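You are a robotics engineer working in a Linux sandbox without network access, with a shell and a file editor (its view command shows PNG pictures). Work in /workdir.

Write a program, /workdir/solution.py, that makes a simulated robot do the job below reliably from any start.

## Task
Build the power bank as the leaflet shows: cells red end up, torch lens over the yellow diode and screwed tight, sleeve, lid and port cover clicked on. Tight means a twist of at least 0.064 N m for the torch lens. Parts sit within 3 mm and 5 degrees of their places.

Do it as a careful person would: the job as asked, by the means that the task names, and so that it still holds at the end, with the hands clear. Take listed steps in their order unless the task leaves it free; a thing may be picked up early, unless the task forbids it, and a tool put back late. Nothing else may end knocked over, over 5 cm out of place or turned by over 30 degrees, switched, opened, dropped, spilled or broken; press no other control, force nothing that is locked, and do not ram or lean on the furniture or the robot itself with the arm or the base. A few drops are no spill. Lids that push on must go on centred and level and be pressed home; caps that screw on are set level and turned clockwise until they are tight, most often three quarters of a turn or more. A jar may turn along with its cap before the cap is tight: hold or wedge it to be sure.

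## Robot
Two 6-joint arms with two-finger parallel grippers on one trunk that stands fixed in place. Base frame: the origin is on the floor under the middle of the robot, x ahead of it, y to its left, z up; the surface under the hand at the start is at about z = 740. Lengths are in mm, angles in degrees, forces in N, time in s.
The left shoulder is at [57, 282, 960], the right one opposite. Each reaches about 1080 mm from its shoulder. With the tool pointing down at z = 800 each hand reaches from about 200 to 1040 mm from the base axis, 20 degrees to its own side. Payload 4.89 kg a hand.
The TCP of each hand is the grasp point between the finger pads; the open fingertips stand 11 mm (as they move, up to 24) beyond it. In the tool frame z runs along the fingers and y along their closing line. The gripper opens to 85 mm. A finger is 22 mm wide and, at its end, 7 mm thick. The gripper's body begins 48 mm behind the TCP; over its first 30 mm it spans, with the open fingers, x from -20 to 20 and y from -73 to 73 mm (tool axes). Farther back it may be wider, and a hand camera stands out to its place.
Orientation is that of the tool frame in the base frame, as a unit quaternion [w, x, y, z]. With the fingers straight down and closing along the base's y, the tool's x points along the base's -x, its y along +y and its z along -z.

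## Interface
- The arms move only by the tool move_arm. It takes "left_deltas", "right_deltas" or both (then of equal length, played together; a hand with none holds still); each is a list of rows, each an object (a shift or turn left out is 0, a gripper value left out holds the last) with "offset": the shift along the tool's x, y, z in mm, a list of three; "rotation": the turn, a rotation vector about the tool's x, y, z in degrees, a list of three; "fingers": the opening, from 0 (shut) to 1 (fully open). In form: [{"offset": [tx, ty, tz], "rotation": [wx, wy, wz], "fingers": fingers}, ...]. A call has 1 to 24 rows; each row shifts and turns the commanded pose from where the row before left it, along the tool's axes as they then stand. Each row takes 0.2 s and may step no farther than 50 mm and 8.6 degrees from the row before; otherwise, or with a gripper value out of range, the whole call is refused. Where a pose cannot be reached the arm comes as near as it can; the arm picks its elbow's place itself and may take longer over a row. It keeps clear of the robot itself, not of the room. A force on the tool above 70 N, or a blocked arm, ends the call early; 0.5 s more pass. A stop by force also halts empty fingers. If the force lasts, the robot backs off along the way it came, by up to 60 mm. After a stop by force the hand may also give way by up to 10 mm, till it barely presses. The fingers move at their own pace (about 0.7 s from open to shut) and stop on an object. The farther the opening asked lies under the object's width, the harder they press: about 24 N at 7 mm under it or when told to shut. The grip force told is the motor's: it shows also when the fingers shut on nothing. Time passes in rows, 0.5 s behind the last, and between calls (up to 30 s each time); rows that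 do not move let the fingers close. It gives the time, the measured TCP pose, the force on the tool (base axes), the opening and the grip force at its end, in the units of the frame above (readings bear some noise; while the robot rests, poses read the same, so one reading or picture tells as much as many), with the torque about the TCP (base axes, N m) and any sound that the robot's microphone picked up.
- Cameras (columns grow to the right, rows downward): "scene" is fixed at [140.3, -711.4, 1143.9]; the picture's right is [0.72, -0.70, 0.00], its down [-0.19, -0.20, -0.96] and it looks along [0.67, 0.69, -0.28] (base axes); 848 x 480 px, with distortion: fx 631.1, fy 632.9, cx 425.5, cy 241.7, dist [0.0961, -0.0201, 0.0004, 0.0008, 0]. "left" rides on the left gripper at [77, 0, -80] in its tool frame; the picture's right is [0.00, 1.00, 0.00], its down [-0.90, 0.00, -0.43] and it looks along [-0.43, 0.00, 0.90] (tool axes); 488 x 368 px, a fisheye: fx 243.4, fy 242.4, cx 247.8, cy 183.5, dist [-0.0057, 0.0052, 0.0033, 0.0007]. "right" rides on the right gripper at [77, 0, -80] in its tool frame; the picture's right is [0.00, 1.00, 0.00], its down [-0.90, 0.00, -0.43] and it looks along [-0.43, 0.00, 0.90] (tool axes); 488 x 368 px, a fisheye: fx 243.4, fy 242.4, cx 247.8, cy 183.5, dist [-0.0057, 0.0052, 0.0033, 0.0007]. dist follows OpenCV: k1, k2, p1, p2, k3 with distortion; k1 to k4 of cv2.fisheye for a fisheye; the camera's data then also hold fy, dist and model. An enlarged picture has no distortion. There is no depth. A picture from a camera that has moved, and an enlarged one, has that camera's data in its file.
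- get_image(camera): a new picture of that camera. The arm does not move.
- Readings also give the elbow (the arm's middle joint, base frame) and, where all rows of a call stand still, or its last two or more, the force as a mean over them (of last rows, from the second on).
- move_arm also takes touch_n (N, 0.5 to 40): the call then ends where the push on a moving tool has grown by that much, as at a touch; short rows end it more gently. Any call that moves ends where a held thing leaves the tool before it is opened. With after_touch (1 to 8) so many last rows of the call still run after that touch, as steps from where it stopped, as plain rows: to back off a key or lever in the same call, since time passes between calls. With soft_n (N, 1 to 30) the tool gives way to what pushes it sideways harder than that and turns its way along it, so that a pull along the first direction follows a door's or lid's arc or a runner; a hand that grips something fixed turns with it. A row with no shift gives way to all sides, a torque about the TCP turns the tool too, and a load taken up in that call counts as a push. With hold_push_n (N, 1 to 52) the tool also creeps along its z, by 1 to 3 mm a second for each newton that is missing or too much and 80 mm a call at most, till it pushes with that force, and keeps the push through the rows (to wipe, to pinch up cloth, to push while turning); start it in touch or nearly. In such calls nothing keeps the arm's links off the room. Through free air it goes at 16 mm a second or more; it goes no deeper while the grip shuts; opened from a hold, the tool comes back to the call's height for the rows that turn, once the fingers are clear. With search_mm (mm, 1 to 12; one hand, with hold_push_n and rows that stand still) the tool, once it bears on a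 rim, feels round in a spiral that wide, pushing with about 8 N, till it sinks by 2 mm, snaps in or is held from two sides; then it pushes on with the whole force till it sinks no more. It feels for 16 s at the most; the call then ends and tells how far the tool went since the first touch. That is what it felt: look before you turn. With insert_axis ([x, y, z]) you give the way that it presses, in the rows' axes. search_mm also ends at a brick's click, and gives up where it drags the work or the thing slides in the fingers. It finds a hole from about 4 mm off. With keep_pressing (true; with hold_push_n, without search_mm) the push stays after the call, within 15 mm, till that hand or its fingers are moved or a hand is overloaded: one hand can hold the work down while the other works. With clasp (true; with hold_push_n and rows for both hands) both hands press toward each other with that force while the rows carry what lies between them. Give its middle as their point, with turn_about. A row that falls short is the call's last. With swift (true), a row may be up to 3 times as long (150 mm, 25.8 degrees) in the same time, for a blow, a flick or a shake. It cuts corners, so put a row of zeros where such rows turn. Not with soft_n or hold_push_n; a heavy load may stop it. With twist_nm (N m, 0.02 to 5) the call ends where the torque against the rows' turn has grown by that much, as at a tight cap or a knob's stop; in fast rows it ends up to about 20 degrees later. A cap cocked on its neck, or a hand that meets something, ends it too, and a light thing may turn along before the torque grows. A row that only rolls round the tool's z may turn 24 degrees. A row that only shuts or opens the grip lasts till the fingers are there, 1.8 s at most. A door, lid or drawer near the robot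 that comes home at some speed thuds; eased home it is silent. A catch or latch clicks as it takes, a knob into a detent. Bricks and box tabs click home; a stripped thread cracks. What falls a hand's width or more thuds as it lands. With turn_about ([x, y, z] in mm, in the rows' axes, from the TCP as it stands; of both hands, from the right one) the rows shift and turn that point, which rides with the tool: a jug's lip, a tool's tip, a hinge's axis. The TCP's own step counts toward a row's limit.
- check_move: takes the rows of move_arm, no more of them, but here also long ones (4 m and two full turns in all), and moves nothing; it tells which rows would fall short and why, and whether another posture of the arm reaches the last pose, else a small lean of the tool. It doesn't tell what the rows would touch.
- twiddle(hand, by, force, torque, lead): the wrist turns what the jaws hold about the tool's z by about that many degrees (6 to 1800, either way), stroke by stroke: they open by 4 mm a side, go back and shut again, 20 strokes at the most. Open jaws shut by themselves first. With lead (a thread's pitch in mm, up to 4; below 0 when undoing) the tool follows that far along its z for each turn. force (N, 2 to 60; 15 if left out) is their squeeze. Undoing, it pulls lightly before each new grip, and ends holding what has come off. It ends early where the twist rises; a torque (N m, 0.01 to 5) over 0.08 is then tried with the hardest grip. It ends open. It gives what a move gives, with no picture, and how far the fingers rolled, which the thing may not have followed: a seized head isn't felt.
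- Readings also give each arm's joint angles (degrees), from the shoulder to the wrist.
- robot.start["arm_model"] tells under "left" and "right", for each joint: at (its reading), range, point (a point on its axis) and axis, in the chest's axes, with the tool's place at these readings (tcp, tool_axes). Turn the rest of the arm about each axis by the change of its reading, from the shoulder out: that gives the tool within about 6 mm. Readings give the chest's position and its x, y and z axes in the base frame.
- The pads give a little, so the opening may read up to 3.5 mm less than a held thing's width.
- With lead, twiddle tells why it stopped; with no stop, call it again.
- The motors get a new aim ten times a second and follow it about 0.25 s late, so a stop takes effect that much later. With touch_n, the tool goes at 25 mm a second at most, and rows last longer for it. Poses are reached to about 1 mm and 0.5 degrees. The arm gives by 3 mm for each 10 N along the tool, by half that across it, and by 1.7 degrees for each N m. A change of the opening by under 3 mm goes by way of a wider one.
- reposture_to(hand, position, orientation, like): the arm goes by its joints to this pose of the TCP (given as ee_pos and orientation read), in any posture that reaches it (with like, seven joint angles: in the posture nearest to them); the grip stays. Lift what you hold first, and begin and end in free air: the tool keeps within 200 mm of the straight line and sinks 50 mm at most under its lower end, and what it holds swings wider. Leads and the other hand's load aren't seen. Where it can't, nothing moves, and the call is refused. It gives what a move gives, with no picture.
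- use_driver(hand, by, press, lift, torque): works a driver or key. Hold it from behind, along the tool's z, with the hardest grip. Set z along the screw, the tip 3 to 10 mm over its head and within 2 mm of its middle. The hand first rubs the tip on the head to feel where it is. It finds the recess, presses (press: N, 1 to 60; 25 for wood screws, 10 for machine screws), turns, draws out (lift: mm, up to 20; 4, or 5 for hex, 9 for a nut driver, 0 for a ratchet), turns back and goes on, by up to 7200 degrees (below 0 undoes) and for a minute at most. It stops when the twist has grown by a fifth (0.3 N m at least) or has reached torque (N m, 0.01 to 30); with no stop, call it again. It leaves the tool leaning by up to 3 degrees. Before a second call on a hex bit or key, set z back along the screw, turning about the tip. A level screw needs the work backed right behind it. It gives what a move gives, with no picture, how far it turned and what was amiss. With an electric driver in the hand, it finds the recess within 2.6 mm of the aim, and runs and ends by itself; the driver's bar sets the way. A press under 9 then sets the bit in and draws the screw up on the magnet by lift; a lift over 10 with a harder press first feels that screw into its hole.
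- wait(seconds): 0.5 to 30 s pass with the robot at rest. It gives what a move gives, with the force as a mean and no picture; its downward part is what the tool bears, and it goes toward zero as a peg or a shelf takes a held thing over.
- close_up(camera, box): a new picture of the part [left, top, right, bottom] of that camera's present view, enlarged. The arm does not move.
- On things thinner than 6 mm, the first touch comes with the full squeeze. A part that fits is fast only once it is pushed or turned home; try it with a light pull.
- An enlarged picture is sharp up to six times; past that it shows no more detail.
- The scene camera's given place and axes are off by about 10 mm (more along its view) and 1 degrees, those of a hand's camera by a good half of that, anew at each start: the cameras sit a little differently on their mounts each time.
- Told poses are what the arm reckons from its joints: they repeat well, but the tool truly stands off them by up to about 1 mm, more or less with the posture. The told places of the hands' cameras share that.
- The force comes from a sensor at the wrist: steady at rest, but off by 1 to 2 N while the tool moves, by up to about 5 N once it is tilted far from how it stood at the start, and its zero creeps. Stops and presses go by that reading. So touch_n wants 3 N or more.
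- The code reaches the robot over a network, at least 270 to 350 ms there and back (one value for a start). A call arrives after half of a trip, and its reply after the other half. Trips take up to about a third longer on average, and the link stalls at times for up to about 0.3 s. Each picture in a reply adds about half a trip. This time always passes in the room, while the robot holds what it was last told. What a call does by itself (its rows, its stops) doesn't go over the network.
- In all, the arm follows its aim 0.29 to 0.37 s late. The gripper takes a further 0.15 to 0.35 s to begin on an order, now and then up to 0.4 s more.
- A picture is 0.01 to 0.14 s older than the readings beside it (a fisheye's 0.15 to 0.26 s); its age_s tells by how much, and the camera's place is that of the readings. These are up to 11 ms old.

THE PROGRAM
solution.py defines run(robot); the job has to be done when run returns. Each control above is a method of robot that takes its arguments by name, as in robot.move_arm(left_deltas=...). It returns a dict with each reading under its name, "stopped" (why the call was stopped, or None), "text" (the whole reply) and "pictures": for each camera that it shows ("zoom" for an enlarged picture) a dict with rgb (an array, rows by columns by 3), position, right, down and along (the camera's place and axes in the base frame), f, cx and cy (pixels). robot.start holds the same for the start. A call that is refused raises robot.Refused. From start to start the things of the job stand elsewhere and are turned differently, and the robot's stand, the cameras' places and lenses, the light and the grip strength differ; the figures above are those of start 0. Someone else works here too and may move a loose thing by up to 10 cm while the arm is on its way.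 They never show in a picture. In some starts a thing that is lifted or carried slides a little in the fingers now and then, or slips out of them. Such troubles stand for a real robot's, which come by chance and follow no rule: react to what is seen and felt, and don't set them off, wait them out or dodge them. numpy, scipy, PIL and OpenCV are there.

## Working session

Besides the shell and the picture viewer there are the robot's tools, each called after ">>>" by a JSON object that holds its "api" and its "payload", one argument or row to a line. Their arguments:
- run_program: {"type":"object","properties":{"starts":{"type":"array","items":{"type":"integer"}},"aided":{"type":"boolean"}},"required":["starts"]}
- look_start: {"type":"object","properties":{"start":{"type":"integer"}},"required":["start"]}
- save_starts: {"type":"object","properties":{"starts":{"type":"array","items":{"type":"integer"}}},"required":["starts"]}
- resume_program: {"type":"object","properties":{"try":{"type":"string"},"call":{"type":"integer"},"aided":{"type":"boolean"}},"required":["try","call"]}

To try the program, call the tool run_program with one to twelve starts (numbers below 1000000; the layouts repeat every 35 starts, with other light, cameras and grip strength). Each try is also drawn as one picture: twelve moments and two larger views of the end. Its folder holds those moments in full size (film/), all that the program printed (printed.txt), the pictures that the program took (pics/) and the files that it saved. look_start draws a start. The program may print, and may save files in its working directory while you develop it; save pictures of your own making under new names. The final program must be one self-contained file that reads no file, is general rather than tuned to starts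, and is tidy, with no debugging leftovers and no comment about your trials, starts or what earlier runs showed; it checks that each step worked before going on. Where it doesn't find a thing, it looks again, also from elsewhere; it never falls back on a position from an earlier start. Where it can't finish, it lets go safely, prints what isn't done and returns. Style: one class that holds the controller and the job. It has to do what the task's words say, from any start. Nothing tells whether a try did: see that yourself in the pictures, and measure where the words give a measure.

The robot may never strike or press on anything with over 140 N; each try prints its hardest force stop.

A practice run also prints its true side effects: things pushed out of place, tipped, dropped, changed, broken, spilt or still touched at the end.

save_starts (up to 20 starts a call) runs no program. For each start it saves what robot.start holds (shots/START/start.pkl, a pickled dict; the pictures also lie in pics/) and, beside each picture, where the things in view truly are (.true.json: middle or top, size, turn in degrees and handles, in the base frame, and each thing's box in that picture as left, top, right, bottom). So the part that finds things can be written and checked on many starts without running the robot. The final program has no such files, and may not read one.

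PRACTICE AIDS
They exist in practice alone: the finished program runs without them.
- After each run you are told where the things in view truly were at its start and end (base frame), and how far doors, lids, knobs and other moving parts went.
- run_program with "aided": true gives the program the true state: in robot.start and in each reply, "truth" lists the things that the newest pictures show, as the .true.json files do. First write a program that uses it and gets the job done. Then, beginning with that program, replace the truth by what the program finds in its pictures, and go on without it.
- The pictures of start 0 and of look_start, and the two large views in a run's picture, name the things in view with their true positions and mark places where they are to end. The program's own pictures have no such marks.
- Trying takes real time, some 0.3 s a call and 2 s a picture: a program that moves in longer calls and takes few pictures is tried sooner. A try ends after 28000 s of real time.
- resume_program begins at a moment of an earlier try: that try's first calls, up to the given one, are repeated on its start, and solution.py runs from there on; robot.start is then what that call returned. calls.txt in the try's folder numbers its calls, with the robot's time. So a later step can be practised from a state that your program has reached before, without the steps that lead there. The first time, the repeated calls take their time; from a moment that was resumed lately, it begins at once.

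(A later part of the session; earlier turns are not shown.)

```bash
cd /workdir; f=runs/041_start53/log.txt; n=$(grep -n "STEP 18" $f | cut -d: -f1); tail -n +$n $f | grep -v "pic#\|visit>travel\|plan .*None" | cut -c1-220
```

```text
    ===== STEP 18 port cover at call 298 real 1134
    attempt at call 298
    plan aside0 port cover [ 945.79 -364.52  747.97] yaw 111.7 tilt 0.0 0.2s right cost 23.1 grasp [-0.   -3.34 29.5 ] tilt 8 open 40 rolls 28 20
299 t824/1137 r rearrange>pick>travel n13 at [943.1, -365.8, 854.6] F [-0.4, -0.3, -0.1] Tz 0.0 w 40.5  
    detect port cover ['[ 946.2  -364.06  747.99] yaw 112.0 tilt 0.0 sc 1.00'] 
301 t829/1140 r rearrange>pick>lower n17 at [943.0, -365.6, 778.3] F [-0.1, -0.9, 0.1] Tz 0.02 w 40.5  
    lowered True off [-0.11 -0.29  0.81] [-0.19  0.01  0.18] slack 72
302 t830/1141 r rearrange>pick>grip n1 at [943.1, -365.6, 778.3] F [0.1, -0.6, 0.6] Tz 0.01 w 24.0  
303 t835/1145 r rearrange>put_aside>travel n17 at [626.3, -176.8, 860.1] F [0.4, 0.1, 0.3] Tz 0.0 w 24.0  
304 t840/1149 r rearrange>put_aside>lower n21 at [626.0, -176.6, 778.6] F [-0.3, 0.0, 0.2] Tz 0.0 w 24.0  
    lowered True off [-1.33 -0.62 -0.9 ] [ 0.3  -0.23  0.03] slack 345
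305 t843/1151 r rearrange>put_aside>lower n13 at [626.1, -176.2, 770.6] F [0.1, -0.4, 1.1] Tz 0.01 w 24.0 TOUCH 
    lowered True off [-1.23 -0.22  9.1 ] [ 0.19 -0.26  0.04] slack 347
306 t845/1152 r rearrange>put_aside>let_go n4 at [625.6, -176.4, 800.2] F [0.5, -0.3, -0.2] Tz 0.0 w 38.1  
    attempt at call 306
    plan fit port cover [ 630.23 -174.32  740.  ] yaw -60.1 tilt 0.0 0.0s right cost 20.6 grasp [ 0.   0.  28.5] tilt 0 open 28 rolls -71 -18
307 t850/1155 r fit>sight_stack>travel n15 at [860.0, -19.6, 929.0] F [0.4, -0.5, 0.5] Tz 0.0 w 85.1  
    measure lid [865.18 -44.84 827.12] yaw -90.8 tilt 0.1 d [-0.05 -0.16 -0.38] [-0.02  0.11 -0.41] sc 1.00 
309 t855/1158 r fit>pick>travel n13 at [629.5, -174.7, 853.9] F [0.6, -0.5, 0.7] Tz 0.01 w 28.4  
    detect port cover ['[ 630.1  -175.05  738.83] yaw -60.2 tilt 0.1 sc 1.00'] 
311 t861/1162 r fit>pick>lower n21 at [629.9, -175.0, 767.9] F [0.1, -0.8, 0.4] Tz 0.01 w 28.4  
    lowered True off [-0.23  0.1   0.57] [-0.11 -0.05 -0.07] slack 309
312 t863/1164 r fit>pick>grip n1 at [629.9, -175.0, 767.9] F [0.4, -0.9, 0.6] Tz 0.0 w 12.1  
313 t867/1167 r fit>travel n15 at [865.5, -18.4, 881.3] F [-0.3, -1.0, 0.3] Tz 0.01 w 12.1  
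    measure port cover [865.08 -26.2  852.73] yaw -3.0 tilt 0.3 d [-0.21 -7.69 -0.1 ] [-0.04 -0.02 -2.34] sc 0.76 
315 t870/1170 r fit>insert n5 at [864.9, -10.8, 875.5] F [0.1, -0.5, 0.4] Tz -0.01 w 12.1  
316 t872/1172 r fit>insert>lower n6 at [865.2, -10.7, 867.5] F [-0.2, -0.4, 2.5] Tz 0.0 w 12.1  
    lowered True off [-0.33  0.28  0.4 ] [0.27 0.1  0.1 ] slack 10
317 t874/1174 r fit>fasten>click_home n4 at [865.2, -10.8, 867.4] F [0.0, -0.3, 5.0] Tz 0.02 w 12.1  
318 t876/1177 r fit>fasten>click_home n4 at [865.1, -10.8, 867.1] F [-0.5, -0.5, 8.2] Tz 0.01 w 12.1  
319 t877/1180 r fit>fasten>click_home n4 at [865.2, -10.8, 867.1] F [-0.4, -0.4, 10.0] Tz 0.0 w 12.1  
320 t879/1183 r fit>fasten>click_home n4 at [865.2, -10.8, 867.0] F [-0.2, -0.7, 11.6] Tz 0.01 w 12.1  
    TROUBLE the port cover did not click
321 t882/1186 r empty_hands>put_aside>travel n10 at [630.2, -37.2, 858.4] F [0.1, -0.3, 0.4] Tz 0.0 w 12.1  
322 t887/1189 r empty_hands>put_aside>lower n17 at [630.6, -37.0, 777.9] F [0.0, -0.5, 0.4] Tz 0.0 w 12.1  
    lowered True off [ 0.25 -0.36 -0.7 ] [-0.19  0.09 -0.27] slack 240
323 t890/1191 r empty_hands>put_aside>lower n13 at [629.7, -36.9, 767.8] F [0.0, -0.3, 0.5] Tz 0.01 w 12.1 TOUCH 
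    lowered True off [-0.65 -0.26  7.2 ] [-0.19  0.09 -0.27] slack 241
324 t892/1193 r empty_hands>put_aside>let_go n4 at [629.7, -36.8, 797.4] F [0.2, -0.4, 0.1] Tz -0.01 w 26.0  
    attempt at call 324
    plan fit port cover [630.43 -44.32 740.  ] yaw -0.1 tilt 0.0 0.0s right cost 21.0 grasp [ 0.   0.  28.5] tilt 0 open 28 rolls -22 -19
325 t896/1195 r fit>sight_stack>travel n14 at [860.4, -19.7, 930.2] F [-0.1, -0.7, 0.2] Tz 0.01 w 85.1  
    measure lid [865.35 -44.78 827.02] yaw -90.9 tilt 0.1 d [-0.07  0.17 -0.48] [-0.08  0.09 -0.14] sc 1.00 
327 t901/1198 r fit>pick>travel n12 at [630.3, -44.3, 853.8] F [-0.1, 0.2, 0.7] Tz 0.0 w 27.9  
    detect port cover ['[629.17 -37.01 739.99] yaw 2.6 tilt 0.0 sc 1.00'] 
329 t907/1202 r fit>pick>lower n22 at [630.0, -36.8, 768.4] F [0.4, -0.2, 0.8] Tz 0.0 w 27.9  
    lowered True off [ 0.82  0.21 -0.09] [-0.    0.11  0.18] slack 242
330 t909/1204 r fit>pick>grip n1 at [629.9, -36.8, 768.3] F [0.5, 0.2, 0.5] Tz 0.01 w 12.1  
331 t913/1207 r fit>travel n13 at [865.7, -18.0, 881.2] F [0.1, -0.9, -0.1] Tz 0.0 w 12.1  
    measure port cover [864.97 -25.86 852.99] yaw -2.8 tilt 0.5 d [-0.74 -7.76  0.26] [-0.04 -0.13 -2.01] sc 0.76 
333 t915/1210 r fit>insert n5 at [866.2, -11.1, 875.1] F [0.0, 0.0, 0.3] Tz 0.0 w 12.1  
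334 t918/1213 r fit>insert>lower n6 at [866.2, -10.9, 868.4] F [0.2, -0.9, 1.4] Tz 0.01 w 12.1 TOUCH 
    lowered True off [-0.21 -0.07  1.65] [ 0.05 -0.02  0.09] slack 8
335 t920/1215 r fit>fasten>click_home n4 at [866.3, -10.8, 868.2] F [-0.5, -0.6, 3.7] Tz 0.0 w 12.1  
336 t922/1218 r fit>fasten>click_home n4 at [866.3, -10.7, 868.1] F [0.1, -0.5, 5.7] Tz 0.02 w 12.1  
337 t923/1221 r fit>fasten>click_home n4 at [866.4, -10.6, 868.0] F [-0.2, -1.1, 7.1] Tz 0.0 w 12.1  
338 t925/1224 r fit>fasten>click_home n4 at [866.5, -10.5, 867.9] F [-0.3, -0.6, 10.8] Tz 0.01 w 12.1  
339 t927/1226 r fit>fasten>click_home n4 at [866.5, -10.8, 867.5] F [0.6, 0.0, 11.8] Tz 0.0 w 12.1  
    TROUBLE the port cover did not click
340 t930/1234 r empty_hands>put_aside>travel n12 at [631.0, -166.4, 858.1] F [-0.1, -0.8, 0.4] Tz 0.0 w 12.1  
341 t935/1237 r empty_hands>put_aside>lower n17 at [630.6, -166.6, 777.9] F [-0.3, -0.4, 0.0] Tz 0.01 w 12.1  
    lowered True off [-0.17 -0.05 -0.35] [ 0.16 -0.02 -0.02] slack 303
342 t938/1239 r empty_hands>put_aside>lower n13 at [631.0, -166.7, 768.2] F [0.3, 0.0, 1.0] Tz 0.01 w 12.1 TOUCH 
    lowered True off [ 0.23 -0.15  7.95] [ 0.16 -0.02 -0.02] slack 305
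343 t940/1241 r empty_hands>put_aside>let_go n4 at [630.8, -166.8, 798.1] F [0.2, -0.1, 0.4] Tz 0.0 w 26.0  
    attempt at call 343
    plan fit port cover [ 630.23 -174.32  740.  ] yaw -0.1 tilt 0.0 0.0s right cost 20.4 grasp [ 0.   0.  28.5] tilt 0 open 28 rolls -11 -19
344 t945/1243 r fit>sight_stack>travel n15 at [860.5, -20.4, 930.3] F [0.4, -0.4, -0.3] Tz 0.0 w 85.1  
    measure lid [865.57 -44.9  826.89] yaw -90.8 tilt 0.1 d [ 0.12  0.22 -0.61] [-0.07  0.1   0.09] sc 1.00 
346 t950/1246 r fit>pick>travel n13 at [629.8, -174.2, 853.8] F [-0.1, -0.5, 0.4] Tz 0.01 w 27.9  
    detect port cover ['[ 629.97 -166.61  740.  ] yaw 1.8 tilt 0.0 sc 1.00'] 
348 t957/1250 r fit>pick>lower n22 at [630.5, -166.6, 767.4] F [0.2, 0.2, 0.6] Tz 0.0 w 27.9  
    lowered True off [ 0.53  0.01 -1.1 ] [ 0.   -0.23  0.13] slack 305
349 t958/1252 r fit>pick>grip n1 at [630.5, -166.6, 767.5] F [0.1, 0.3, 0.9] Tz 0.01 w 12.1  
350 t962/1255 r fit>travel n14 at [865.4, -17.7, 881.8] F [0.0, -0.5, 0.4] Tz -0.01 w 12.1  
    measure port cover [865.75 -18.13 853.4 ] yaw -0.7 tilt 0.2 d [ 0.24 -0.37  0.1 ] [ 0.03  0.02 -0.25] sc 0.85 
352 t965/1258 r fit>insert n5 at [865.5, -18.0, 875.9] F [-0.1, -0.1, 1.2] Tz 0.0 w 12.1  
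353 t967/1260 r fit>insert>lower n6 at [865.8, -18.8, 867.7] F [1.2, -1.1, 1.1] Tz 0.02 w 12.1  {'heard': 'snap'}
    lowered True off [ 0.11 -0.48  0.8 ] [ 0.32 -0.21  0.02] slack 13
354 t969/1263 r fit>fasten>click_home n4 at [866.0, -18.4, 867.7] F [0.0, -2.6, 4.6] Tz 0.03 w 12.1  
355 t971/1267 r fit>fasten>let_go n4 at [866.1, -18.1, 894.8] F [-0.1, 0.1, -0.2] Tz 0.0 w 24.0  
356 t974/1269 r fit>confirm>travel n6 at [860.8, -20.1, 930.0] F [0.2, -0.2, 0.3] Tz 0.0 w 85.1  
    measure port cover [865.15 -18.63 841.05] yaw -0.8 tilt 1.5 d [-0.79  0.07 -0.45] [-0.08  1.5  -0.01] sc 1.00 
358 t980/1272 r withdraw>travel n18 at [459.7, -400.3, 1019.2] F [0.1, -0.3, -0.3] Tz 0.0 w 84.7  
359 t982/1273 l withdraw>travel n5 at [460.1, 400.0, 1020.3] F [-0.7, -0.5, 0.2] Tz 0.02 w 85.1  
```

```bash
cd /workdir; f=runs/041_start56/log.txt; n=$(grep -n "STEP 15" $f | cut -d: -f1); tail -n +$n $f | grep -v "pic#\|visit>travel\|plan .*None" | cut -c1-220
```

```text
    ===== STEP 15 sleeve at call 227 real 829
    attempt at call 227
    plan fit sleeve [914.54 240.55 748.33] yaw 89.9 tilt 0.0 0.1s left cost 31.0 grasp [-5.67  0.   76.82] tilt 16 open 68 rolls -92 -72
228 t558/832 r sight_stack>travel>travel n18 at [460.0, -401.0, 1019.0] F [0.2, -0.4, -0.5] Tz -0.01 w 84.8  
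229 t563/834 l fit>sight_stack>travel n20 at [863.7, -39.6, 893.4] F [-0.6, 0.6, -1.3] Tz 0.01 w 85.2  
    measure circuit board [864.28 -44.98 822.61] yaw -90.4 tilt 0.0 d [ 0.33 -0.24 -0.39] [-0.02  0.04 -0.11] sc 0.93 | mid [864.3 -45.  823.4] true [864.0, -45.0, 826.0] -90.0 0
231 t568/838 l fit>pick>travel n13 at [914.2, 246.6, 855.9] F [-1.3, 0.2, -0.7] Tz 0.03 w 68.4  
    detect sleeve ['[914.87 240.86 748.62] yaw 89.9 tilt 0.0 sc 1.00'] | mid [914.9 240.9 785.6] true [915.0, 240.0, 785.0] -90.0 0
233 t571/841 l fit>pick>lower n9 at [914.2, 246.8, 825.2] F [-0.6, 0.2, -0.2] Tz 0.01 w 68.4  
    lowered True off [-0.68  0.28 -0.24] [-0.03  0.05 -0.11] slack 59
234 t574/844 l fit>pick>grip n1 at [914.1, 247.0, 825.5] F [-0.7, 0.5, -0.7] Tz -0.02 w 51.6  
235 t577/848 l fit>travel n15 at [864.4, -38.9, 918.1] F [-0.4, 0.5, -1.0] Tz 0.0 w 51.6  
    measure sleeve [864.28 -45.37 840.7 ] yaw -90.6 tilt 0.3 d [ 1.11 -0.15 -0.55] [ 0.09  0.02 -0.17] sc 0.83 | mid [864.2 -45.5 877.7] true [864.0, -46.0, 877.0] -90.0 0
237 t580/851 l fit>insert n5 at [864.0, -37.8, 906.1] F [-0.7, 0.5, -0.9] Tz 0.01 w 51.6  
238 t586/868 l fit>insert>lower n24 at [864.2, -37.1, 843.5] F [-0.7, 0.2, -0.4] Tz 0.03 w 51.6  
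239 t588/878 l fit>insert>lower n4 at [864.6, -37.9, 835.5] F [2.1, -1.5, -2.1] Tz 0.01 w 51.6 TOUCH {'heard': 'snap'}
    lowered True off [0.02 0.26 3.13] [-0.16  0.    0.3 ] slack 26
240 t589/885 l fit>fasten>click_home n4 at [864.5, -37.6, 835.4] F [1.4, -3.2, -0.7] Tz 0.04 w 51.6  
241 t591/893 l fit>fasten>click_home n4 at [864.8, -37.6, 835.3] F [-1.0, -2.0, 2.7] Tz 0.02 w 51.6  
242 t593/902 l fasten>click_home>ease n5 at [864.8, -37.7, 835.4] F [-0.4, 0.4, -3.1] Tz 0.02 w 51.6  
243 t595/910 l fasten>click_home>ease n5 at [864.8, -37.9, 837.1] F [-0.2, 0.4, -7.5] Tz -0.01 w 51.6  
244 t597/917 l fit>fasten>click_home n4 at [865.0, -37.6, 835.7] F [-2.5, -1.9, -4.5] Tz 0.02 w 51.6  
245 t599/924 l fit>fasten>let_go n4 at [864.8, -37.1, 866.1] F [-0.3, -0.1, -0.6] Tz 0.01 w 64.8  
246 t602/925 l fit>confirm>travel n6 at [865.0, -37.4, 901.0] F [-0.6, 0.0, -0.6] Tz -0.01 w 85.2  
    measure sleeve [864.66 -43.52 758.54] yaw -90.5 tilt 0.2 d [-1.46  0.37  0.54] [ 0.18  0.09 -0.14] sc 1.00 | mid [864.5 -43.6 795.5] true [865.0, -44.0, 795.0] -90.0 0
    ===== STEP 16 lid at call 247 real 927
    attempt at call 247
    plan fit lid [914.53 100.08 747.95] yaw -90.1 tilt 0.0 0.3s left cost 28.3 grasp [-5.67  0.   29.32] tilt 16 open 68 rolls -82 -72
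    measure sleeve [864.49 -43.53 758.52] yaw -90.5 tilt 0.1 d [-1.45  0.2   0.52] [ 0.04  0.08 -0.15] sc 1.00 | mid [864.5 -43.6 795.5] true [865.0, -44.0, 795.0] -90.0 0
248 t606/929 l fit>pick>travel n10 at [914.0, 106.4, 848.8] F [-0.4, 0.1, -0.4] Tz 0.01 w 68.4  
    detect lid ['[915.06 100.51 748.66] yaw -90.1 tilt 0.0 sc 1.00'] 
250 t611/933 l fit>pick>lower n16 at [914.8, 107.1, 778.5] F [-0.8, 0.2, -0.3] Tz 0.02 w 68.4  
    lowered True off [-0.27  0.92  0.52] [ 0.13  0.05 -0.13] slack 36
251 t613/936 l fit>pick>grip n1 at [914.9, 107.1, 779.0] F [-0.6, 0.0, -0.5] Tz 0.02 w 51.6  
252 t616/939 l fit>travel n11 at [864.5, -37.6, 875.7] F [-0.5, 0.3, -0.9] Tz 0.0 w 51.6  
    measure lid [864.81 -44.13 845.63] yaw -90.5 tilt 0.3 d [ 0.8   0.24 -0.76] [ 0.04  0.04 -0.  ] sc 0.90 
254 t619/942 l fit>insert n5 at [864.1, -36.4, 866.2] F [-0.3, 0.0, -1.1] Tz 0.01 w 51.6  
255 t621/944 l fit>insert>lower n7 at [864.1, -36.0, 862.9] F [0.2, 0.2, 0.5] Tz -0.02 w 51.6 TOUCH 
256 t622/948 l fit>insert>lower n3 at [864.1, -36.1, 862.7] F [-0.3, -0.1, 3.0] Tz 0.0 w 51.6  
257 t624/951 l insert>lower>ease n6 at [863.9, -35.9, 864.6] F [-0.3, 0.5, -0.7] Tz -0.02 w 51.6  
    lowered False off [-0.43  1.13 10.02] [ 0.11  0.2  -0.14] slack 23
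258 t626/953 l fit>insert>lower n7 at [865.2, -37.0, 861.2] F [-0.5, -0.7, -0.8] Tz 0.01 w 51.6 TOUCH 
    lowered True off [-0.13  0.03  6.62] [ 0.11  0.2  -0.14] slack 22
259 t628/957 l fit>fasten>click_home n4 at [864.9, -37.2, 860.1] F [-0.3, 0.0, -0.8] Tz 0.0 w 51.6  
260 t630/960 l fit>fasten>click_home n4 at [865.0, -37.0, 859.1] F [-1.5, -2.3, -0.2] Tz 0.01 w 51.6  
261 t632/964 l fit>fasten>click_home n4 at [865.2, -37.2, 858.3] F [-1.3, -0.9, 2.5] Tz 0.01 w 51.6  
262 t634/967 l fit>fasten>click_home n4 at [865.3, -37.2, 858.2] F [-1.6, -0.3, 5.0] Tz 0.01 w 51.6  
263 t635/971 l fit>fasten>click_home n4 at [865.4, -37.2, 858.2] F [-1.4, -0.4, 6.8] Tz -0.01 w 51.6  
264 t637/974 l fit>fasten>click_home n4 at [865.1, -37.0, 858.1] F [-0.6, -1.4, 8.0] Tz 0.0 w 51.6  
265 t639/977 l fit>fasten>click_home n4 at [865.4, -37.1, 858.0] F [-1.3, -0.5, 11.3] Tz 0.0 w 51.6  
266 t641/980 l fit>fasten>click_home n4 at [865.1, -37.2, 857.9] F [-0.2, 0.6, 12.5] Tz 0.0 w 51.6  
267 t642/984 l fit>fasten>click_home n4 at [865.3, -37.3, 857.1] F [-2.0, -0.5, 15.5] Tz -0.01 w 51.6  {'heard': 'snap'}
268 t645/988 l fasten>click_home>ease n8 at [865.0, -37.3, 857.3] F [1.2, -1.9, 0.0] Tz -0.02 w 51.6  
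269 t647/992 l fasten>click_home>ease n5 at [864.5, -37.2, 858.6] F [0.3, -0.9, -7.9] Tz -0.01 w 51.6  
270 t649/995 l fit>fasten>click_home n4 at [864.9, -37.6, 857.3] F [-0.3, 0.9, -2.1] Tz -0.02 w 51.6  
271 t651/997 l fit>fasten>let_go n4 at [864.5, -37.1, 886.8] F [-0.1, -0.2, -0.7] Tz -0.01 w 64.3  
272 t654/998 l fit>confirm>travel n6 at [865.0, -37.3, 921.6] F [-0.4, 0.0, -0.4] Tz 0.0 w 85.2  
    measure lid [864.73 -43.7  827.04] yaw -90.6 tilt 0.3 d [ 0.17  0.24 -0.46] [-0.03  0.3  -0.04] sc 0.98 
    ===== STEP 17 torch lens at call 273 real 999
    attempt at call 273
    plan fit torch lens [ 925.25 -299.25  748.01] yaw -0.1 tilt 0.0 0.1s right cost 21.7 grasp [ 0.    0.   26.93] tilt 0 open 41 rolls 1 0
274 t659/1002 l sight_stack>travel>travel n20 at [459.9, 400.3, 1020.1] F [0.1, -0.9, 0.6] Tz 0.01 w 85.2  
275 t664/1004 r fit>sight_stack>travel n18 at [863.4, -80.8, 927.9] F [0.8, 0.0, -0.6] Tz 0.0 w 84.8  
    measure lid [864.54 -43.81 827.  ] yaw -90.6 tilt 0.1 d [ 0.28  0.06 -0.5 ] [-0.08 -0.06 -0.02] sc 1.00 
277 t668/1008 r fit>pick>travel n11 at [925.8, -298.9, 852.8] F [0.2, -0.6, 0.4] Tz 0.02 w 40.8  
    detect torch lens ['[ 925.2  -299.41  748.  ] yaw -0.1 tilt 0.0 sc 1.00'] 
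279 t673/1012 r fit>pick>lower n17 at [925.8, -298.8, 774.0] F [0.5, -0.7, 0.1] Tz 0.02 w 40.8  
    lowered True off [ 0.6   0.61 -0.93] [ 0.   -0.23 -0.32] slack 52
280 t675/1013 r fit>pick>grip n1 at [925.8, -298.8, 774.1] F [0.5, -1.0, -0.2] Tz 0.01 w 24.8  
281 t678/1016 r fit>travel n13 at [864.3, -81.7, 887.5] F [0.4, -0.4, -1.0] Tz 0.01 w 24.8  
    measure torch lens [864.14 -81.97 861.04] yaw 14.5 tilt 0.5 d [-0.29 -0.32  0.48] [ 0.04 -0.32  0.  ] sc 0.87 
283 t681/1019 r fit>insert n5 at [864.6, -81.3, 877.7] F [0.5, -0.5, -0.9] Tz 0.0 w 24.8  
284 t684/1023 r fit>insert>lower n8 at [864.6, -81.7, 869.1] F [1.3, -0.9, -0.2] Tz 0.02 w 24.8 TOUCH 
    lowered True off [ 0.09 -0.33  4.15] [ 0.17 -0.18 -0.04] slack 39
285 t688/1034 r fit>fasten>screw_on n0 at [863.9, -81.0, 869.3] F [0.2, -1.3, -0.3] Tz -0.01 w 24.8 it has come off its thread and is still held {'heard': 'pop', 'fingers rolled': 60.0, 'strokes': 1}
286 t691/1039 r fit>fasten>screw_on n7 at [864.2, -81.2, 869.3] F [0.2, -1.0, -0.4] Tz -0.01 w 24.8  
287 t692/1043 r fasten>screw_on>grip n1 at [864.3, -81.2, 869.2] F [0.0, -1.0, -0.8] Tz 0.0 w 24.8  
288 t695/1048 r fit>fasten>screw_on n6 at [864.2, -81.3, 869.1] F [0.0, -0.5, -0.5] Tz 0.02 w 24.8  
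289 t697/1053 r fit>fasten>screw_on n6 at [864.2, -81.3, 869.1] F [-0.7, -0.7, -0.6] Tz 0.03 w 24.8  
290 t699/1057 r fit>fasten>screw_on n6 at [864.2, -81.4, 869.0] F [0.3, -0.6, -0.1] Tz 0.0 w 24.8  
291 t701/1062 r fit>fasten>screw_on n6 at [864.4, -81.5, 869.0] F [0.6, -1.1, -0.7] Tz -0.01 w 24.8  
292 t703/1068 r fit>fasten>screw_on n6 at [864.4, -81.5, 868.9] F [0.4, -0.1, -0.3] Tz 0.01 w 24.8  
293 t705/1073 r fit>fasten>screw_on n6 at [864.5, -81.8, 868.8] F [0.9, -1.0, -0.8] Tz 0.02 w 24.8  
294 t708/1079 r fit>fasten>screw_on n6 at [864.4, -81.8, 868.8] F [-0.1, -0.6, -1.0] Tz 0.01 w 24.8  
295 t710/1086 r fit>fasten>screw_on n6 at [864.4, -81.8, 868.8] F [0.8, -0.4, -1.2] Tz 0.01 w 24.8  
296 t712/1092 r fit>fasten>screw_on n6 at [864.4, -81.8, 868.8] F [-0.1, -0.6, -0.3] Tz 0.01 w 24.8  
297 t714/1096 r fit>fasten>screw_on n6 at [864.3, -81.9, 868.8] F [-0.2, -0.9, -0.5] Tz 0.02 w 24.8  
298 t716/1100 r fit>fasten>screw_on n6 at [864.3, -81.9, 868.7] F [0.1, -0.8, 0.0] Tz 0.01 w 24.8  
299 t718/1104 r fit>fasten>screw_on n6 at [864.3, -81.9, 868.7] F [0.1, -0.3, -1.1] Tz 0.02 w 24.8  
300 t720/1108 r fit>fasten>screw_on n6 at [864.3, -81.9, 868.7] F [0.2, -0.8, -0.6] Tz 0.01 w 24.8  
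301 t722/1112 r fit>fasten>screw_on n6 at [864.3, -81.9, 868.7] F [-0.6, 0.0, -1.1] Tz 0.0 w 24.8  
302 t725/1116 r fit>fasten>screw_on n6 at [864.2, -81.9, 868.7] F [-0.1, -0.9, -0.7] Tz 0.0 w 24.8  
303 t727/1120 r fit>fasten>screw_on n6 at [864.2, -81.9, 868.7] F [-0.8, -0.9, -0.9] Tz 0.01 w 24.8  
304 t729/1125 r fit>fasten>screw_on n6 at [864.1, -82.1, 868.7] F [-0.3, -0.5, -1.1] Tz -0.01 w 24.8  
305 t731/1130 r fit>fasten>screw_on n6 at [864.1, -82.1, 868.7] F [0.5, -0.7, -0.6] Tz 0.01 w 24.8  
306 t733/1134 r fit>fasten>screw_on n6 at [864.2, -82.0, 868.6] F [0.0, 0.0, -0.6] Tz -0.01 w 24.8  
307 t735/1138 r fit>fasten>screw_on n6 at [864.2, -82.1, 868.6] F [-0.2, -0.6, -0.2] Tz 0.01 w 24.8  
308 t737/1142 r fit>fasten>screw_on n6 at [864.2, -82.1, 868.6] F [-0.1, -0.9, -0.6] Tz 0.0 w 24.8  
309 t740/1146 r fit>fasten>screw_on n6 at [864.2, -82.1, 868.6] F [-0.1, -0.5, -0.7] Tz 0.0 w 24.8  
310 t742/1150 r fit>fasten>screw_on n6 at [864.2, -82.1, 868.6] F [0.2, -0.3, -0.8] Tz -0.02 w 24.8  
311 t744/1154 r fit>fasten>screw_on n6 at [864.1, -82.1, 868.6] F [0.3, -0.3, -0.6] Tz 0.01 w 24.8  
312 t746/1159 r fit>fasten>screw_on n6 at [864.1, -82.1, 868.6] F [0.3, -0.5, -0.5] Tz 0.01 w 24.8  
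313 t748/1163 r fit>fasten>screw_on n6 at [864.1, -82.1, 868.6] F [0.2, -0.8, -0.4] Tz 0.0 w 24.8  
314 t750/1167 r fit>fasten>screw_on n6 at [864.1, -82.1, 868.6] F [0.2, -0.5, -0.7] Tz 0.03 w 24.8  
315 t752/1172 r fit>fasten>screw_on n6 at [864.0, -82.1, 868.6] F [0.9, -1.0, 0.5] Tz 0.0 w 24.8  
316 t755/1176 r fit>fasten>screw_on n6 at [864.0, -82.1, 868.6] F [0.3, -0.8, -0.2] Tz 0.01 w 24.8  
317 t757/1180 r fit>fasten>screw_on n6 at [864.0, -82.1, 868.5] F [0.5, 0.5, -0.3] Tz 0.02 w 24.8  
318 t759/1183 r fasten>screw_on>let_go n4 at [864.4, -81.4, 898.7] F [-0.1, -0.7, -0.8] Tz 0.0 w 40.0  
    TROUBLE the torch lens did not get tight
    attempt at call 318
    plan fit torch lens [864.36 -82.19 842.65] yaw 14.5 tilt 0.2 0.1s right cost 24.9 grasp [ 0.    0.   26.93] tilt 0 open 41 rolls -75 -105
319 t763/1185 r adopt>pick>travel n14 at [864.9, -82.1, 893.1] F [-0.7, 0.1, -0.7] Tz 0.0 w 40.0  
    detect torch lens ['[864.98 -81.15 842.97] yaw 14.5 tilt 0.3 sc 0.88'] 
321 t766/1187 r adopt>pick>lower n6 at [864.9, -81.9, 868.8] F [0.3, 0.0, -0.7] Tz 0.02 w 40.0  
    lowered True off [ 0.05 -0.79 -1.11] [ 0.44 -0.06  0.05] slack 40
322 t767/1189 r adopt>pick>grip n1 at [865.0, -81.9, 869.1] F [-0.3, -0.1, -0.2] Tz 0.01 w 24.8  
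323 t806/1254 r adopt>fasten>screw_on n0 at [863.1, -80.9, 868.5] F [0.6, -1.0, 0.1] Tz 0.01 w 37.6  {'fingers rolled': 500.0, 'strokes': 4}
324 t845/1313 r adopt>fasten>screw_on n0 at [863.9, -81.7, 868.1] F [0.2, -1.1, -0.2] Tz 0.01 w 36.9 the twist at the wrist rose to the torque asked for {'fingers rolled': 405.0, 'strokes': 5}
325 t847/1314 r adopt>fasten>screw_on n8 at [864.0, -81.8, 868.4] F [0.2, -1.1, -0.4] Tz 0.01 w 36.9  
326 t849/1316 r fasten>screw_on>grip n1 at [864.0, -81.8, 868.4] F [0.4, -1.1, -0.3] Tz 0.01 w 24.8  
327 t851/1322 r adopt>fasten>screw_on n6 at [863.8, -81.8, 868.4] F [-0.6, -0.9, -0.3] Tz 0.09 w 24.8  
328 t853/1328 r adopt>fasten>screw_on n6 at [863.7, -81.8, 868.4] F [-0.5, -1.1, 0.0] Tz 0.1 w 24.4  
329 t855/1334 r adopt>fasten>screw_on n6 at [863.7, -81.8, 868.4] F [-0.2, -1.3, -0.9] Tz 0.12 w 24.4  
330 t857/1339 r adopt>fasten>screw_on n6 at [863.5, -81.7, 868.4] F [-0.8, -1.2, -0.4] Tz 0.1 w 24.4  
331 t860/1344 r adopt>fasten>screw_on n6 at [863.5, -81.7, 868.4] F [-0.5, -1.2, -0.7] Tz 0.13 w 24.4  
332 t862/1349 r adopt>fasten>screw_on n6 at [863.5, -81.7, 868.4] F [-0.5, -0.8, -0.3] Tz 0.21 w 24.8  
333 t864/1352 r adopt>fasten>let_go n4 at [863.8, -81.6, 898.1] F [-0.6, -0.9, -0.9] Tz 0.0 w 36.9  
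    ===== STEP 18 port cover at call 333 real 1352
    attempt at call 333
    plan fit port cover [ 925.6  -364.35  747.99] yaw 0.4 tilt 0.0 0.0s right cost 23.2 grasp [ 0.   0.  28.5] tilt 0 open 28 rolls 6 -19
334 t868/1354 r fit>sight_stack>travel n10 at [860.0, -18.7, 929.7] F [0.8, -0.8, -0.3] Tz 0.01 w 85.2  
    measure lid [865.19 -44.25 827.73] yaw -91.8 tilt 0.2 d [0.43 0.65 0.23] [-0.01  0.16 -1.19] sc 1.00 
336 t873/1357 r fit>pick>travel n14 at [925.1, -364.2, 853.4] F [0.4, -0.4, -0.1] Tz 0.02 w 28.4  
    detect port cover ['[ 925.15 -364.36  748.02] yaw -0.0 tilt 0.0 sc 1.00'] 
338 t878/1360 r fit>pick>lower n17 at [924.7, -364.8, 776.4] F [0.0, -0.5, -0.2] Tz 0.02 w 28.4  
    lowered True off [-0.45 -0.44 -0.12] [-0.11  0.12 -0.12] slack 58
339 t879/1362 r fit>pick>grip n1 at [924.7, -364.9, 776.8] F [-0.3, -0.9, 0.4] Tz 0.02 w 12.0  
340 t884/1366 r fit>travel n16 at [866.6, -17.6, 881.6] F [0.5, -1.5, -0.6] Tz 0.02 w 12.0  
    measure port cover [867.   -17.61 853.12] yaw -1.8 tilt 0.1 d [0.45 0.01 0.03] [-0.01  0.03  0.11] sc 0.92 
342 t886/1368 r fit>insert n5 at [866.1, -18.3, 876.4] F [0.3, -0.8, -1.0] Tz 0.01 w 12.0  
343 t888/1372 r fit>insert>lower n6 at [865.5, -17.9, 869.6] F [-0.7, -0.5, -0.2] Tz 0.02 w 12.0 TOUCH {'heard': 'snap'}
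    lowered True off [-0.03  0.15  2.63] [-0.1   0.26  0.08] slack 13
344 t890/1376 r fit>fasten>click_home n4 at [865.5, -17.9, 869.1] F [-0.9, -0.7, 1.6] Tz 0.02 w 12.0  
345 t892/1380 r fit>fasten>let_go n4 at [865.7, -18.1, 897.6] F [-0.6, -0.2, -1.1] Tz -0.01 w 24.0  
346 t895/1381 r fit>confirm>travel n6 at [860.0, -19.7, 933.0] F [0.2, -0.4, -0.5] Tz 0.01 w 84.8  
    measure port cover [865.87 -18.57 841.56] yaw -1.8 tilt 1.5 d [-0.11 -0.51  0.06] [ 0.65  1.37 -0.04] sc 1.00 
348 t900/1384 r withdraw>travel n18 at [460.3, -399.6, 1020.1] F [0.0, -0.2, -0.6] Tz 0.0 w 84.8  
349 t902/1385 l withdraw>travel n5 at [460.0, 400.8, 1020.1] F [0.1, -0.7, 0.2] Tz -0.01 w 85.2  
```

```bash
cd /workdir; show(){ f=runs/041_start$1/log.txt; grep -v "pic#\|visit>travel\|plan .*None" $f | grep -B$3 -A$4 "TROUBLE.*$2" | cut -c1-250; echo; }; show 52 "not caught" 9 10; show 54 "not caught" 12 12; show 60 "not caught" 12 12; show 57 "not seen" 8 22
```

```text
    attempt at call 347
    plan fit torch lens [ 925.52 -299.59  748.01] yaw -0.1 tilt 0.0 0.1s right cost 22.9 grasp [ 0.    0.   26.93] tilt 0 open 41 rolls -59 -104
    measure lid [865.39 -44.96 826.78] yaw -89.8 tilt 0.0 d [-0.15  0.43 -0.72] [-0.01  0.04  0.17] sc 1.00 
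348 t1053/1378 r fit>pick>travel n14 at [925.2, -299.4, 852.1] F [0.0, -0.5, 0.1] Tz 0.01 w 40.7  
    detect torch lens ['[ 925.56 -299.88  748.02] yaw -0.1 tilt 0.0 sc 1.00'] 
350 t1058/1382 r fit>pick>lower n17 at [925.2, -299.5, 775.1] F [-0.1, 0.0, -0.3] Tz 0.0 w 40.7  
    lowered True off [-0.36  0.38  0.15] [-0.14  0.22  0.17] slack 51
351 t1060/1383 r fit>pick>grip n1 at [925.3, -299.5, 775.2] F [-0.1, 0.0, -0.5] Tz 0.0 w 0.0  
352 t1062/1384 r fit>pick>let_go n4 at [925.1, -299.3, 805.1] F [0.1, -0.2, -0.8] Tz -0.01 w 40.7  
    TROUBLE the torch lens was not caught
    SEARCH torch lens 3 [  61. -254.    0.]
    candidates ['[ 873. -281.  764.] tilt 2 sc 1.00', '[ 877. -280.  765.] tilt 39 sc 1.00']
    INSPECT torch lens pics 108 from [ 872.65 -281.34  763.93] -> True [ 875.49 -280.51  748.31] yaw -0.1 tilt 0.5 sc 1.00 vis 1.00 (0, 50) [ 875.43 -280.53  748.  ] yaw -0.1 tilt 0.0  9s
    SEARCH END missing 0
    attempt at call 364
    plan fit torch lens [ 875.43 -280.53  748.  ] yaw -0.1 tilt 0.0 0.1s right cost 20.7 grasp [ 0.    0.   26.93] tilt 0 open 41 rolls -0 1
365 t1127/1452 r fit>sight_stack>travel n19 at [865.9, -83.2, 928.6] F [0.3, -0.4, -0.5] Tz 0.01 w 85.3  
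    measure lid [865.35 -45.21 826.96] yaw -89.8 tilt 0.1 d [ 0.25 -0.04 -0.54] [-0.11 -0.09 -0.04] sc 1.00 
367 t1131/1454 r fit>pick>travel n11 at [875.2, -280.7, 852.1] F [-0.4, -0.3, -0.4] Tz -0.01 w 41.6  
    glance True moved [0.08 0.18 0.  ] [ 0.  0. -0.] sc 1.0 

    candidates ['[ 662. -255.  751.] tilt 10 sc 1.00', '[ 671. -236.  751.] tilt 10 sc 0.74']
    INSPECT shallow holder pics 81 from [ 661.67 -254.59  751.04] -> True [ 663.24 -255.13  744.45] yaw 62.9 tilt 11.3 sc 1.00 vis 1.00 (0, 50) [ 663.24 -255.13  744.45] yaw 62.9 tilt 11.3 | mid [ 662.2 -254.6  750.1] true [662.0, -254.0, 754.0] 63.0
    SEARCH END missing 0
    attempt at call 248
    plan fit shallow holder [ 663.24 -255.13  744.45] yaw 62.9 tilt 11.3 0.3s right cost 25.5 grasp [ 0.   0.  29.2] tilt 0 open 62 rolls 58 81
    measure cell pack [ 864.64 -144.63  753.1 ] yaw -89.4 tilt 0.1 d [ 0.01  0.01 -0.9 ] [ 0.05 -0.06 -0.02] sc 1.00 
249 t687/1003 r fit>pick>travel n13 at [657.8, -252.2, 857.3] F [-0.2, 0.4, 1.8] Tz 0.02 w 62.3  
    glance True moved [ 0.1  -0.13 -0.  ] [-0.02 -0.15 -0.03] sc 1.0 | mid [ 662.3 -254.8  750.1] true [662.0, -254.0, 754.0] 63.0 11
251 t693/1008 r fit>pick>lower n24 at [658.0, -252.5, 773.3] F [-0.2, 0.4, 1.0] Tz 0.0 w 62.3  
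    lowered True off [-0.2   0.26  0.21] [-0.04  0.14 -0.12] slack 344
252 t696/1010 r fit>pick>grip n1 at [659.4, -252.7, 777.3] F [1.0, -1.2, 7.9] Tz 0.02 w 0.0  
253 t699/1013 r fit>pick>let_go n4 at [652.5, -249.5, 803.0] F [-0.2, -0.2, -0.1] Tz 0.02 w 62.3  
    TROUBLE the shallow holder was not caught
    SEARCH shallow holder 3 [-201. -111.    0.]
    candidates ['[ 667. -258.  752.] tilt 5 sc 1.00', '[ 671. -258.  745.] tilt 15 sc 0.96']
    INSPECT shallow holder pics 88 from [ 667.06 -258.17  751.62] -> True [ 668.7  -257.9   744.32] yaw -114.7 tilt 5.7 sc 1.00 vis 1.00 (0, 50) [ 668.7  -257.9   744.32] yaw -114.7 tilt 5.7 | mid [ 668.1 -257.9  750. ] true [668.0, -258.0, 754.0] 65
    SEARCH END missing 0
    attempt at call 265
    plan fit shallow holder [ 668.7  -257.9   744.32] yaw -114.7 tilt 5.7 0.1s right cost 20.0 grasp [ 0.   0.  24.7] tilt 0 open 62 rolls 63 81
    measure cell pack [ 864.65 -144.63  753.1 ] yaw -89.4 tilt 0.1 d [-0.    0.01 -0.9 ] [ 0.05 -0.05 -0.  ] sc 1.00 
266 t787/1149 r fit>pick>travel n12 at [666.0, -258.3, 853.6] F [-1.2, -0.5, 0.2] Tz 0.0 w 62.3  
    glance True moved [ 0.19 -0.19  0.32] [ 0.08  0.14 -0.01] sc 1.0 | mid [ 668.3 -258.1  750.4] true [668.0, -258.0, 754.0] 65.0 6
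268 t793/1153 r fit>pick>lower n22 at [666.8, -257.6, 769.8] F [-0.9, -0.1, 1.5] Tz 0.01 w 62.3  
    lowered True off [0.41 0.61 0.59] [ 0.11 -0.02 -0.28] slack 327
269 t796/1156 r fit>pick>grip n1 at [666.8, -257.6, 769.9] F [-0.2, -0.2, 1.5] Tz 0.01 w 45.5  

    measure cell [ 854.06 -188.68  753.9 ] yaw 15.4 tilt 0.0 d [ 0.24 -0.3  -0.1 ] [-0.01  0.    0.  ] sc 1.00 | mid [ 854.1 -188.7  786.4] true [854.0, -188.0, 786.0] -111.0 0
    ===== STEP 12 shallow holder at call 188 real 726
    attempt at call 188
    plan fit shallow holder [ 614.44 -350.84  740.56] yaw 125.5 tilt 0.0 0.2s right cost 21.5 grasp [ 0.   0.  24.7] tilt 0 open 62 rolls -48 81
189 t462/729 r fit>sight_stack>travel n14 at [864.2, -145.6, 894.1] F [-0.2, 0.0, 0.4] Tz 0.02 w 85.2  
    measure cell pack [ 865.   -145.45  753.65] yaw -90.2 tilt 0.2 d [-0.13  0.82 -0.35] [-0.09  0.18 -0.56] sc 1.00 
191 t469/734 r fit>pick>travel n24 at [614.2, -350.5, 848.9] F [-0.2, -0.4, 0.5] Tz 0.01 w 62.0  
    detect shallow holder ['[ 614.69 -350.5   740.47] yaw 125.6 tilt 0.0 sc 1.00'] | mid [ 614.7 -350.5  746.2] true [615.0, -350.0, 750.0] 126.0 0
193 t475/738 r fit>pick>lower n21 at [614.9, -350.4, 764.8] F [-0.9, -0.4, 0.6] Tz 0.01 w 62.0  
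    lowered True off [ 0.21  0.1  -0.37] [-0.05 -0.09  0.22] slack 372
194 t477/740 r fit>pick>grip n1 at [614.9, -350.4, 764.9] F [-0.8, 0.1, 0.5] Tz 0.01 w 0.0  
195 t480/741 r fit>pick>let_go n4 at [614.8, -350.4, 794.3] F [-0.4, -0.3, -0.7] Tz 0.0 w 62.0  
    TROUBLE the shallow holder was not caught
    SEARCH shallow holder 3 [-250. -205.    0.]
    candidates ['[ 618. -431.  746.] tilt 1 sc 1.00', '[ 624. -433.  735.] tilt 7 sc 0.89']
    INSPECT shallow holder pics 64 from [ 617.76 -431.09  746.48] -> True [ 618.07 -431.08  740.06] yaw -54.9 tilt 0.3 sc 0.99 vis 1.00 (0, 50) [ 618.05 -431.05  740.  ] yaw -54.9 tilt 0.0 | mid [ 618.  -431.1  745.8] true [618.0, -431.0, 750.0] 125.
    SEARCH END missing 0
    attempt at call 207
    plan fit shallow holder [ 618.05 -431.05  740.  ] yaw -54.9 tilt 0.0 0.1s right cost 20.7 grasp [ 0.   0.  24.7] tilt 0 open 62 rolls -40 80
    measure cell pack [ 865.03 -145.45  753.65] yaw -90.2 tilt 0.2 d [-0.    0.04 -0.35] [-0.06  0.19 -0.02] sc 1.00 
208 t571/879 r fit>pick>travel n24 at [618.2, -431.0, 848.4] F [-0.7, 0.1, 0.4] Tz 0.01 w 62.0  
209 t573/881 r fit>pick>travel n1 at [618.1, -431.0, 848.5] F [-0.4, -0.2, 0.4] Tz 0.0 w 62.0  
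    glance True moved [-0.1  -0.09  0.  ] [0.   0.   0.02] sc 1.0 | mid [ 617.9 -431.1  745.8] true [618.0, -431.0, 750.0] 125.0 0
211 t578/884 r fit>pick>lower n21 at [617.6, -430.9, 764.3] F [0.0, -0.2, 0.2] Tz 0.0 w 62.0  
    lowered True off [-0.35  0.24 -0.4 ] [ 0.41  0.05 -0.08] slack 373

    measure deep holder [865.65   4.94 754.02] yaw -90.0 tilt 0.1 d [-0.18  0.18  0.02] [-0.14  0.03  0.17] sc 1.00 | mid [865.7   4.9 769. ] true [866.0, 5.0, 769.0] -90.0 0
166 t418/685 l fit>pick>travel n13 at [744.8, 263.4, 853.5] F [0.0, -0.1, 0.4] Tz 0.01 w 34.5  
    detect cell ['[744.54 263.16 747.99] yaw -0.1 tilt 0.0 sc 1.00'] | mid [744.5 263.2 780.5] true [745.0, 263.0, 780.0] -43.0 0
168 t422/688 l fit>pick>lower n9 at [744.8, 263.1, 821.9] F [0.1, -0.3, 0.6] Tz 0.0 w 34.5  
    lowered True off [ 0.26 -0.06  0.51] [ 0.04 -0.11  0.28] slack 219
169 t424/690 l fit>pick>grip n1 at [744.8, 263.1, 822.2] F [0.6, -0.5, 0.8] Tz 0.01 w 18.5  
170 t428/694 l fit>travel n15 at [854.7, 4.8, 907.3] F [0.0, -0.2, -0.7] Tz 0.0 w 17.6  
    measure cell None  | mid [854.7   4.9 866.4] true [854.0, 6.0, 853.0] -94.0 1
    TROUBLE the cell was not seen in the fingers
172 t430/697 l empty_hands>put_aside>travel n11 at [807.2, 35.4, 903.3] F [1.2, -0.7, -2.8] Tz 0.0 w 0.0 stopped in row 6 (left hand): the held thing left the tool; the commanded pose is now the measured one 
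    SEARCH cell 3 [-90. 144.   0.]
    candidates ['[812. -30. 756.] tilt 97 sc 0.80', '[859. 108. 774.] tilt 43 sc 0.59']
    INSPECT cell pics 56 from [812.05 -29.93 756.09] -> True [833.9   -3.71 758.55] yaw 117.1 tilt 90.5 sc 0.92 vis 1.00 (10, 180) [833.9   -3.71 757.  ] yaw -131.0 tilt 90.0 | mid [812.6 -28.2 757. ] true [811.0, -29.0, 757.0] 139.0 90 9s
    SEARCH END missing 0
    attempt at call 185
    plan fit cell [804.56 305.2  747.99] yaw -0.1 tilt 0.0 0.0s left cost 19.2 grasp [ 0.   0.  73.4] tilt 0 open 34 rolls -2 -11
186 t487/762 r sight_stack>travel>travel n20 at [459.4, -399.9, 1019.6] F [-0.6, 0.5, -0.5] Tz 0.0 w 85.2  
187 t492/766 l fit>sight_stack>travel n19 at [854.4, 3.8, 890.1] F [0.3, -0.3, 0.0] Tz 0.0 w 85.2  
    measure deep holder [865.45   5.83 754.11] yaw -89.8 tilt 0.2 d [-0.89 -0.2   0.11] [-0.13  0.16  0.11] sc 1.00 | mid [865.5   5.8 769.1] true [866.0, 6.0, 769.0] -90.0 0
189 t497/773 l fit>pick>travel n13 at [804.9, 304.6, 854.3] F [0.2, -0.7, 0.1] Tz 0.0 w 34.5  
    detect cell ['[804.61 305.61 747.99] yaw -0.1 tilt 0.0 sc 1.00'] | mid [804.6 305.6 780.5] true [805.0, 305.0, 780.0] 145.0 0
191 t500/776 l fit>pick>lower n9 at [805.4, 304.6, 821.6] F [0.3, -0.5, 0.3] Tz 0.01 w 34.5  
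    lowered True off [ 0.79 -1.01  0.21] [ 0.12 -0.    0.41] slack 167
192 t502/778 l fit>pick>grip n1 at [805.4, 304.5, 821.7] F [0.7, -0.5, 1.0] Tz 0.01 w 17.9  
193 t506/782 l fit>travel n15 at [854.4, 5.0, 908.3] F [0.1, 0.3, 0.3] Tz 0.0 w 17.9  
    measure cell [854.55   6.18 834.4 ] yaw -29.8 tilt 0.3 d [-0.49  1.24 -0.5 ] [ 0.4  -0.14  0.  ] sc 1.00 | mid [854.4   6.1 866.9] true [855.0, 6.0, 867.0] 115.0 0
195 t509/785 l fit>insert n8 at [854.7, 5.1, 861.4] F [0.6, -0.5, 0.0] Tz 0.01 w 17.9  
196 t512/787 l fit>insert>lower n9 at [854.7, 5.0, 846.1] F [0.1, -0.7, 0.2] Tz 0.01 w 17.9  
    lowered True off [-0.28  0.17  0.56] [-0.43 -0.25 -0.05] slack 19
197 t514/788 l fit>fasten>let_go n4 at [855.0, 5.3, 875.8] F [0.4, -0.3, -0.3] Tz 0.0 w 29.6  
198 t517/790 l fit>confirm>travel n6 at [855.2, 4.7, 911.6] F [0.4, -0.5, 0.6] Tz 0.0 w 85.2  
```

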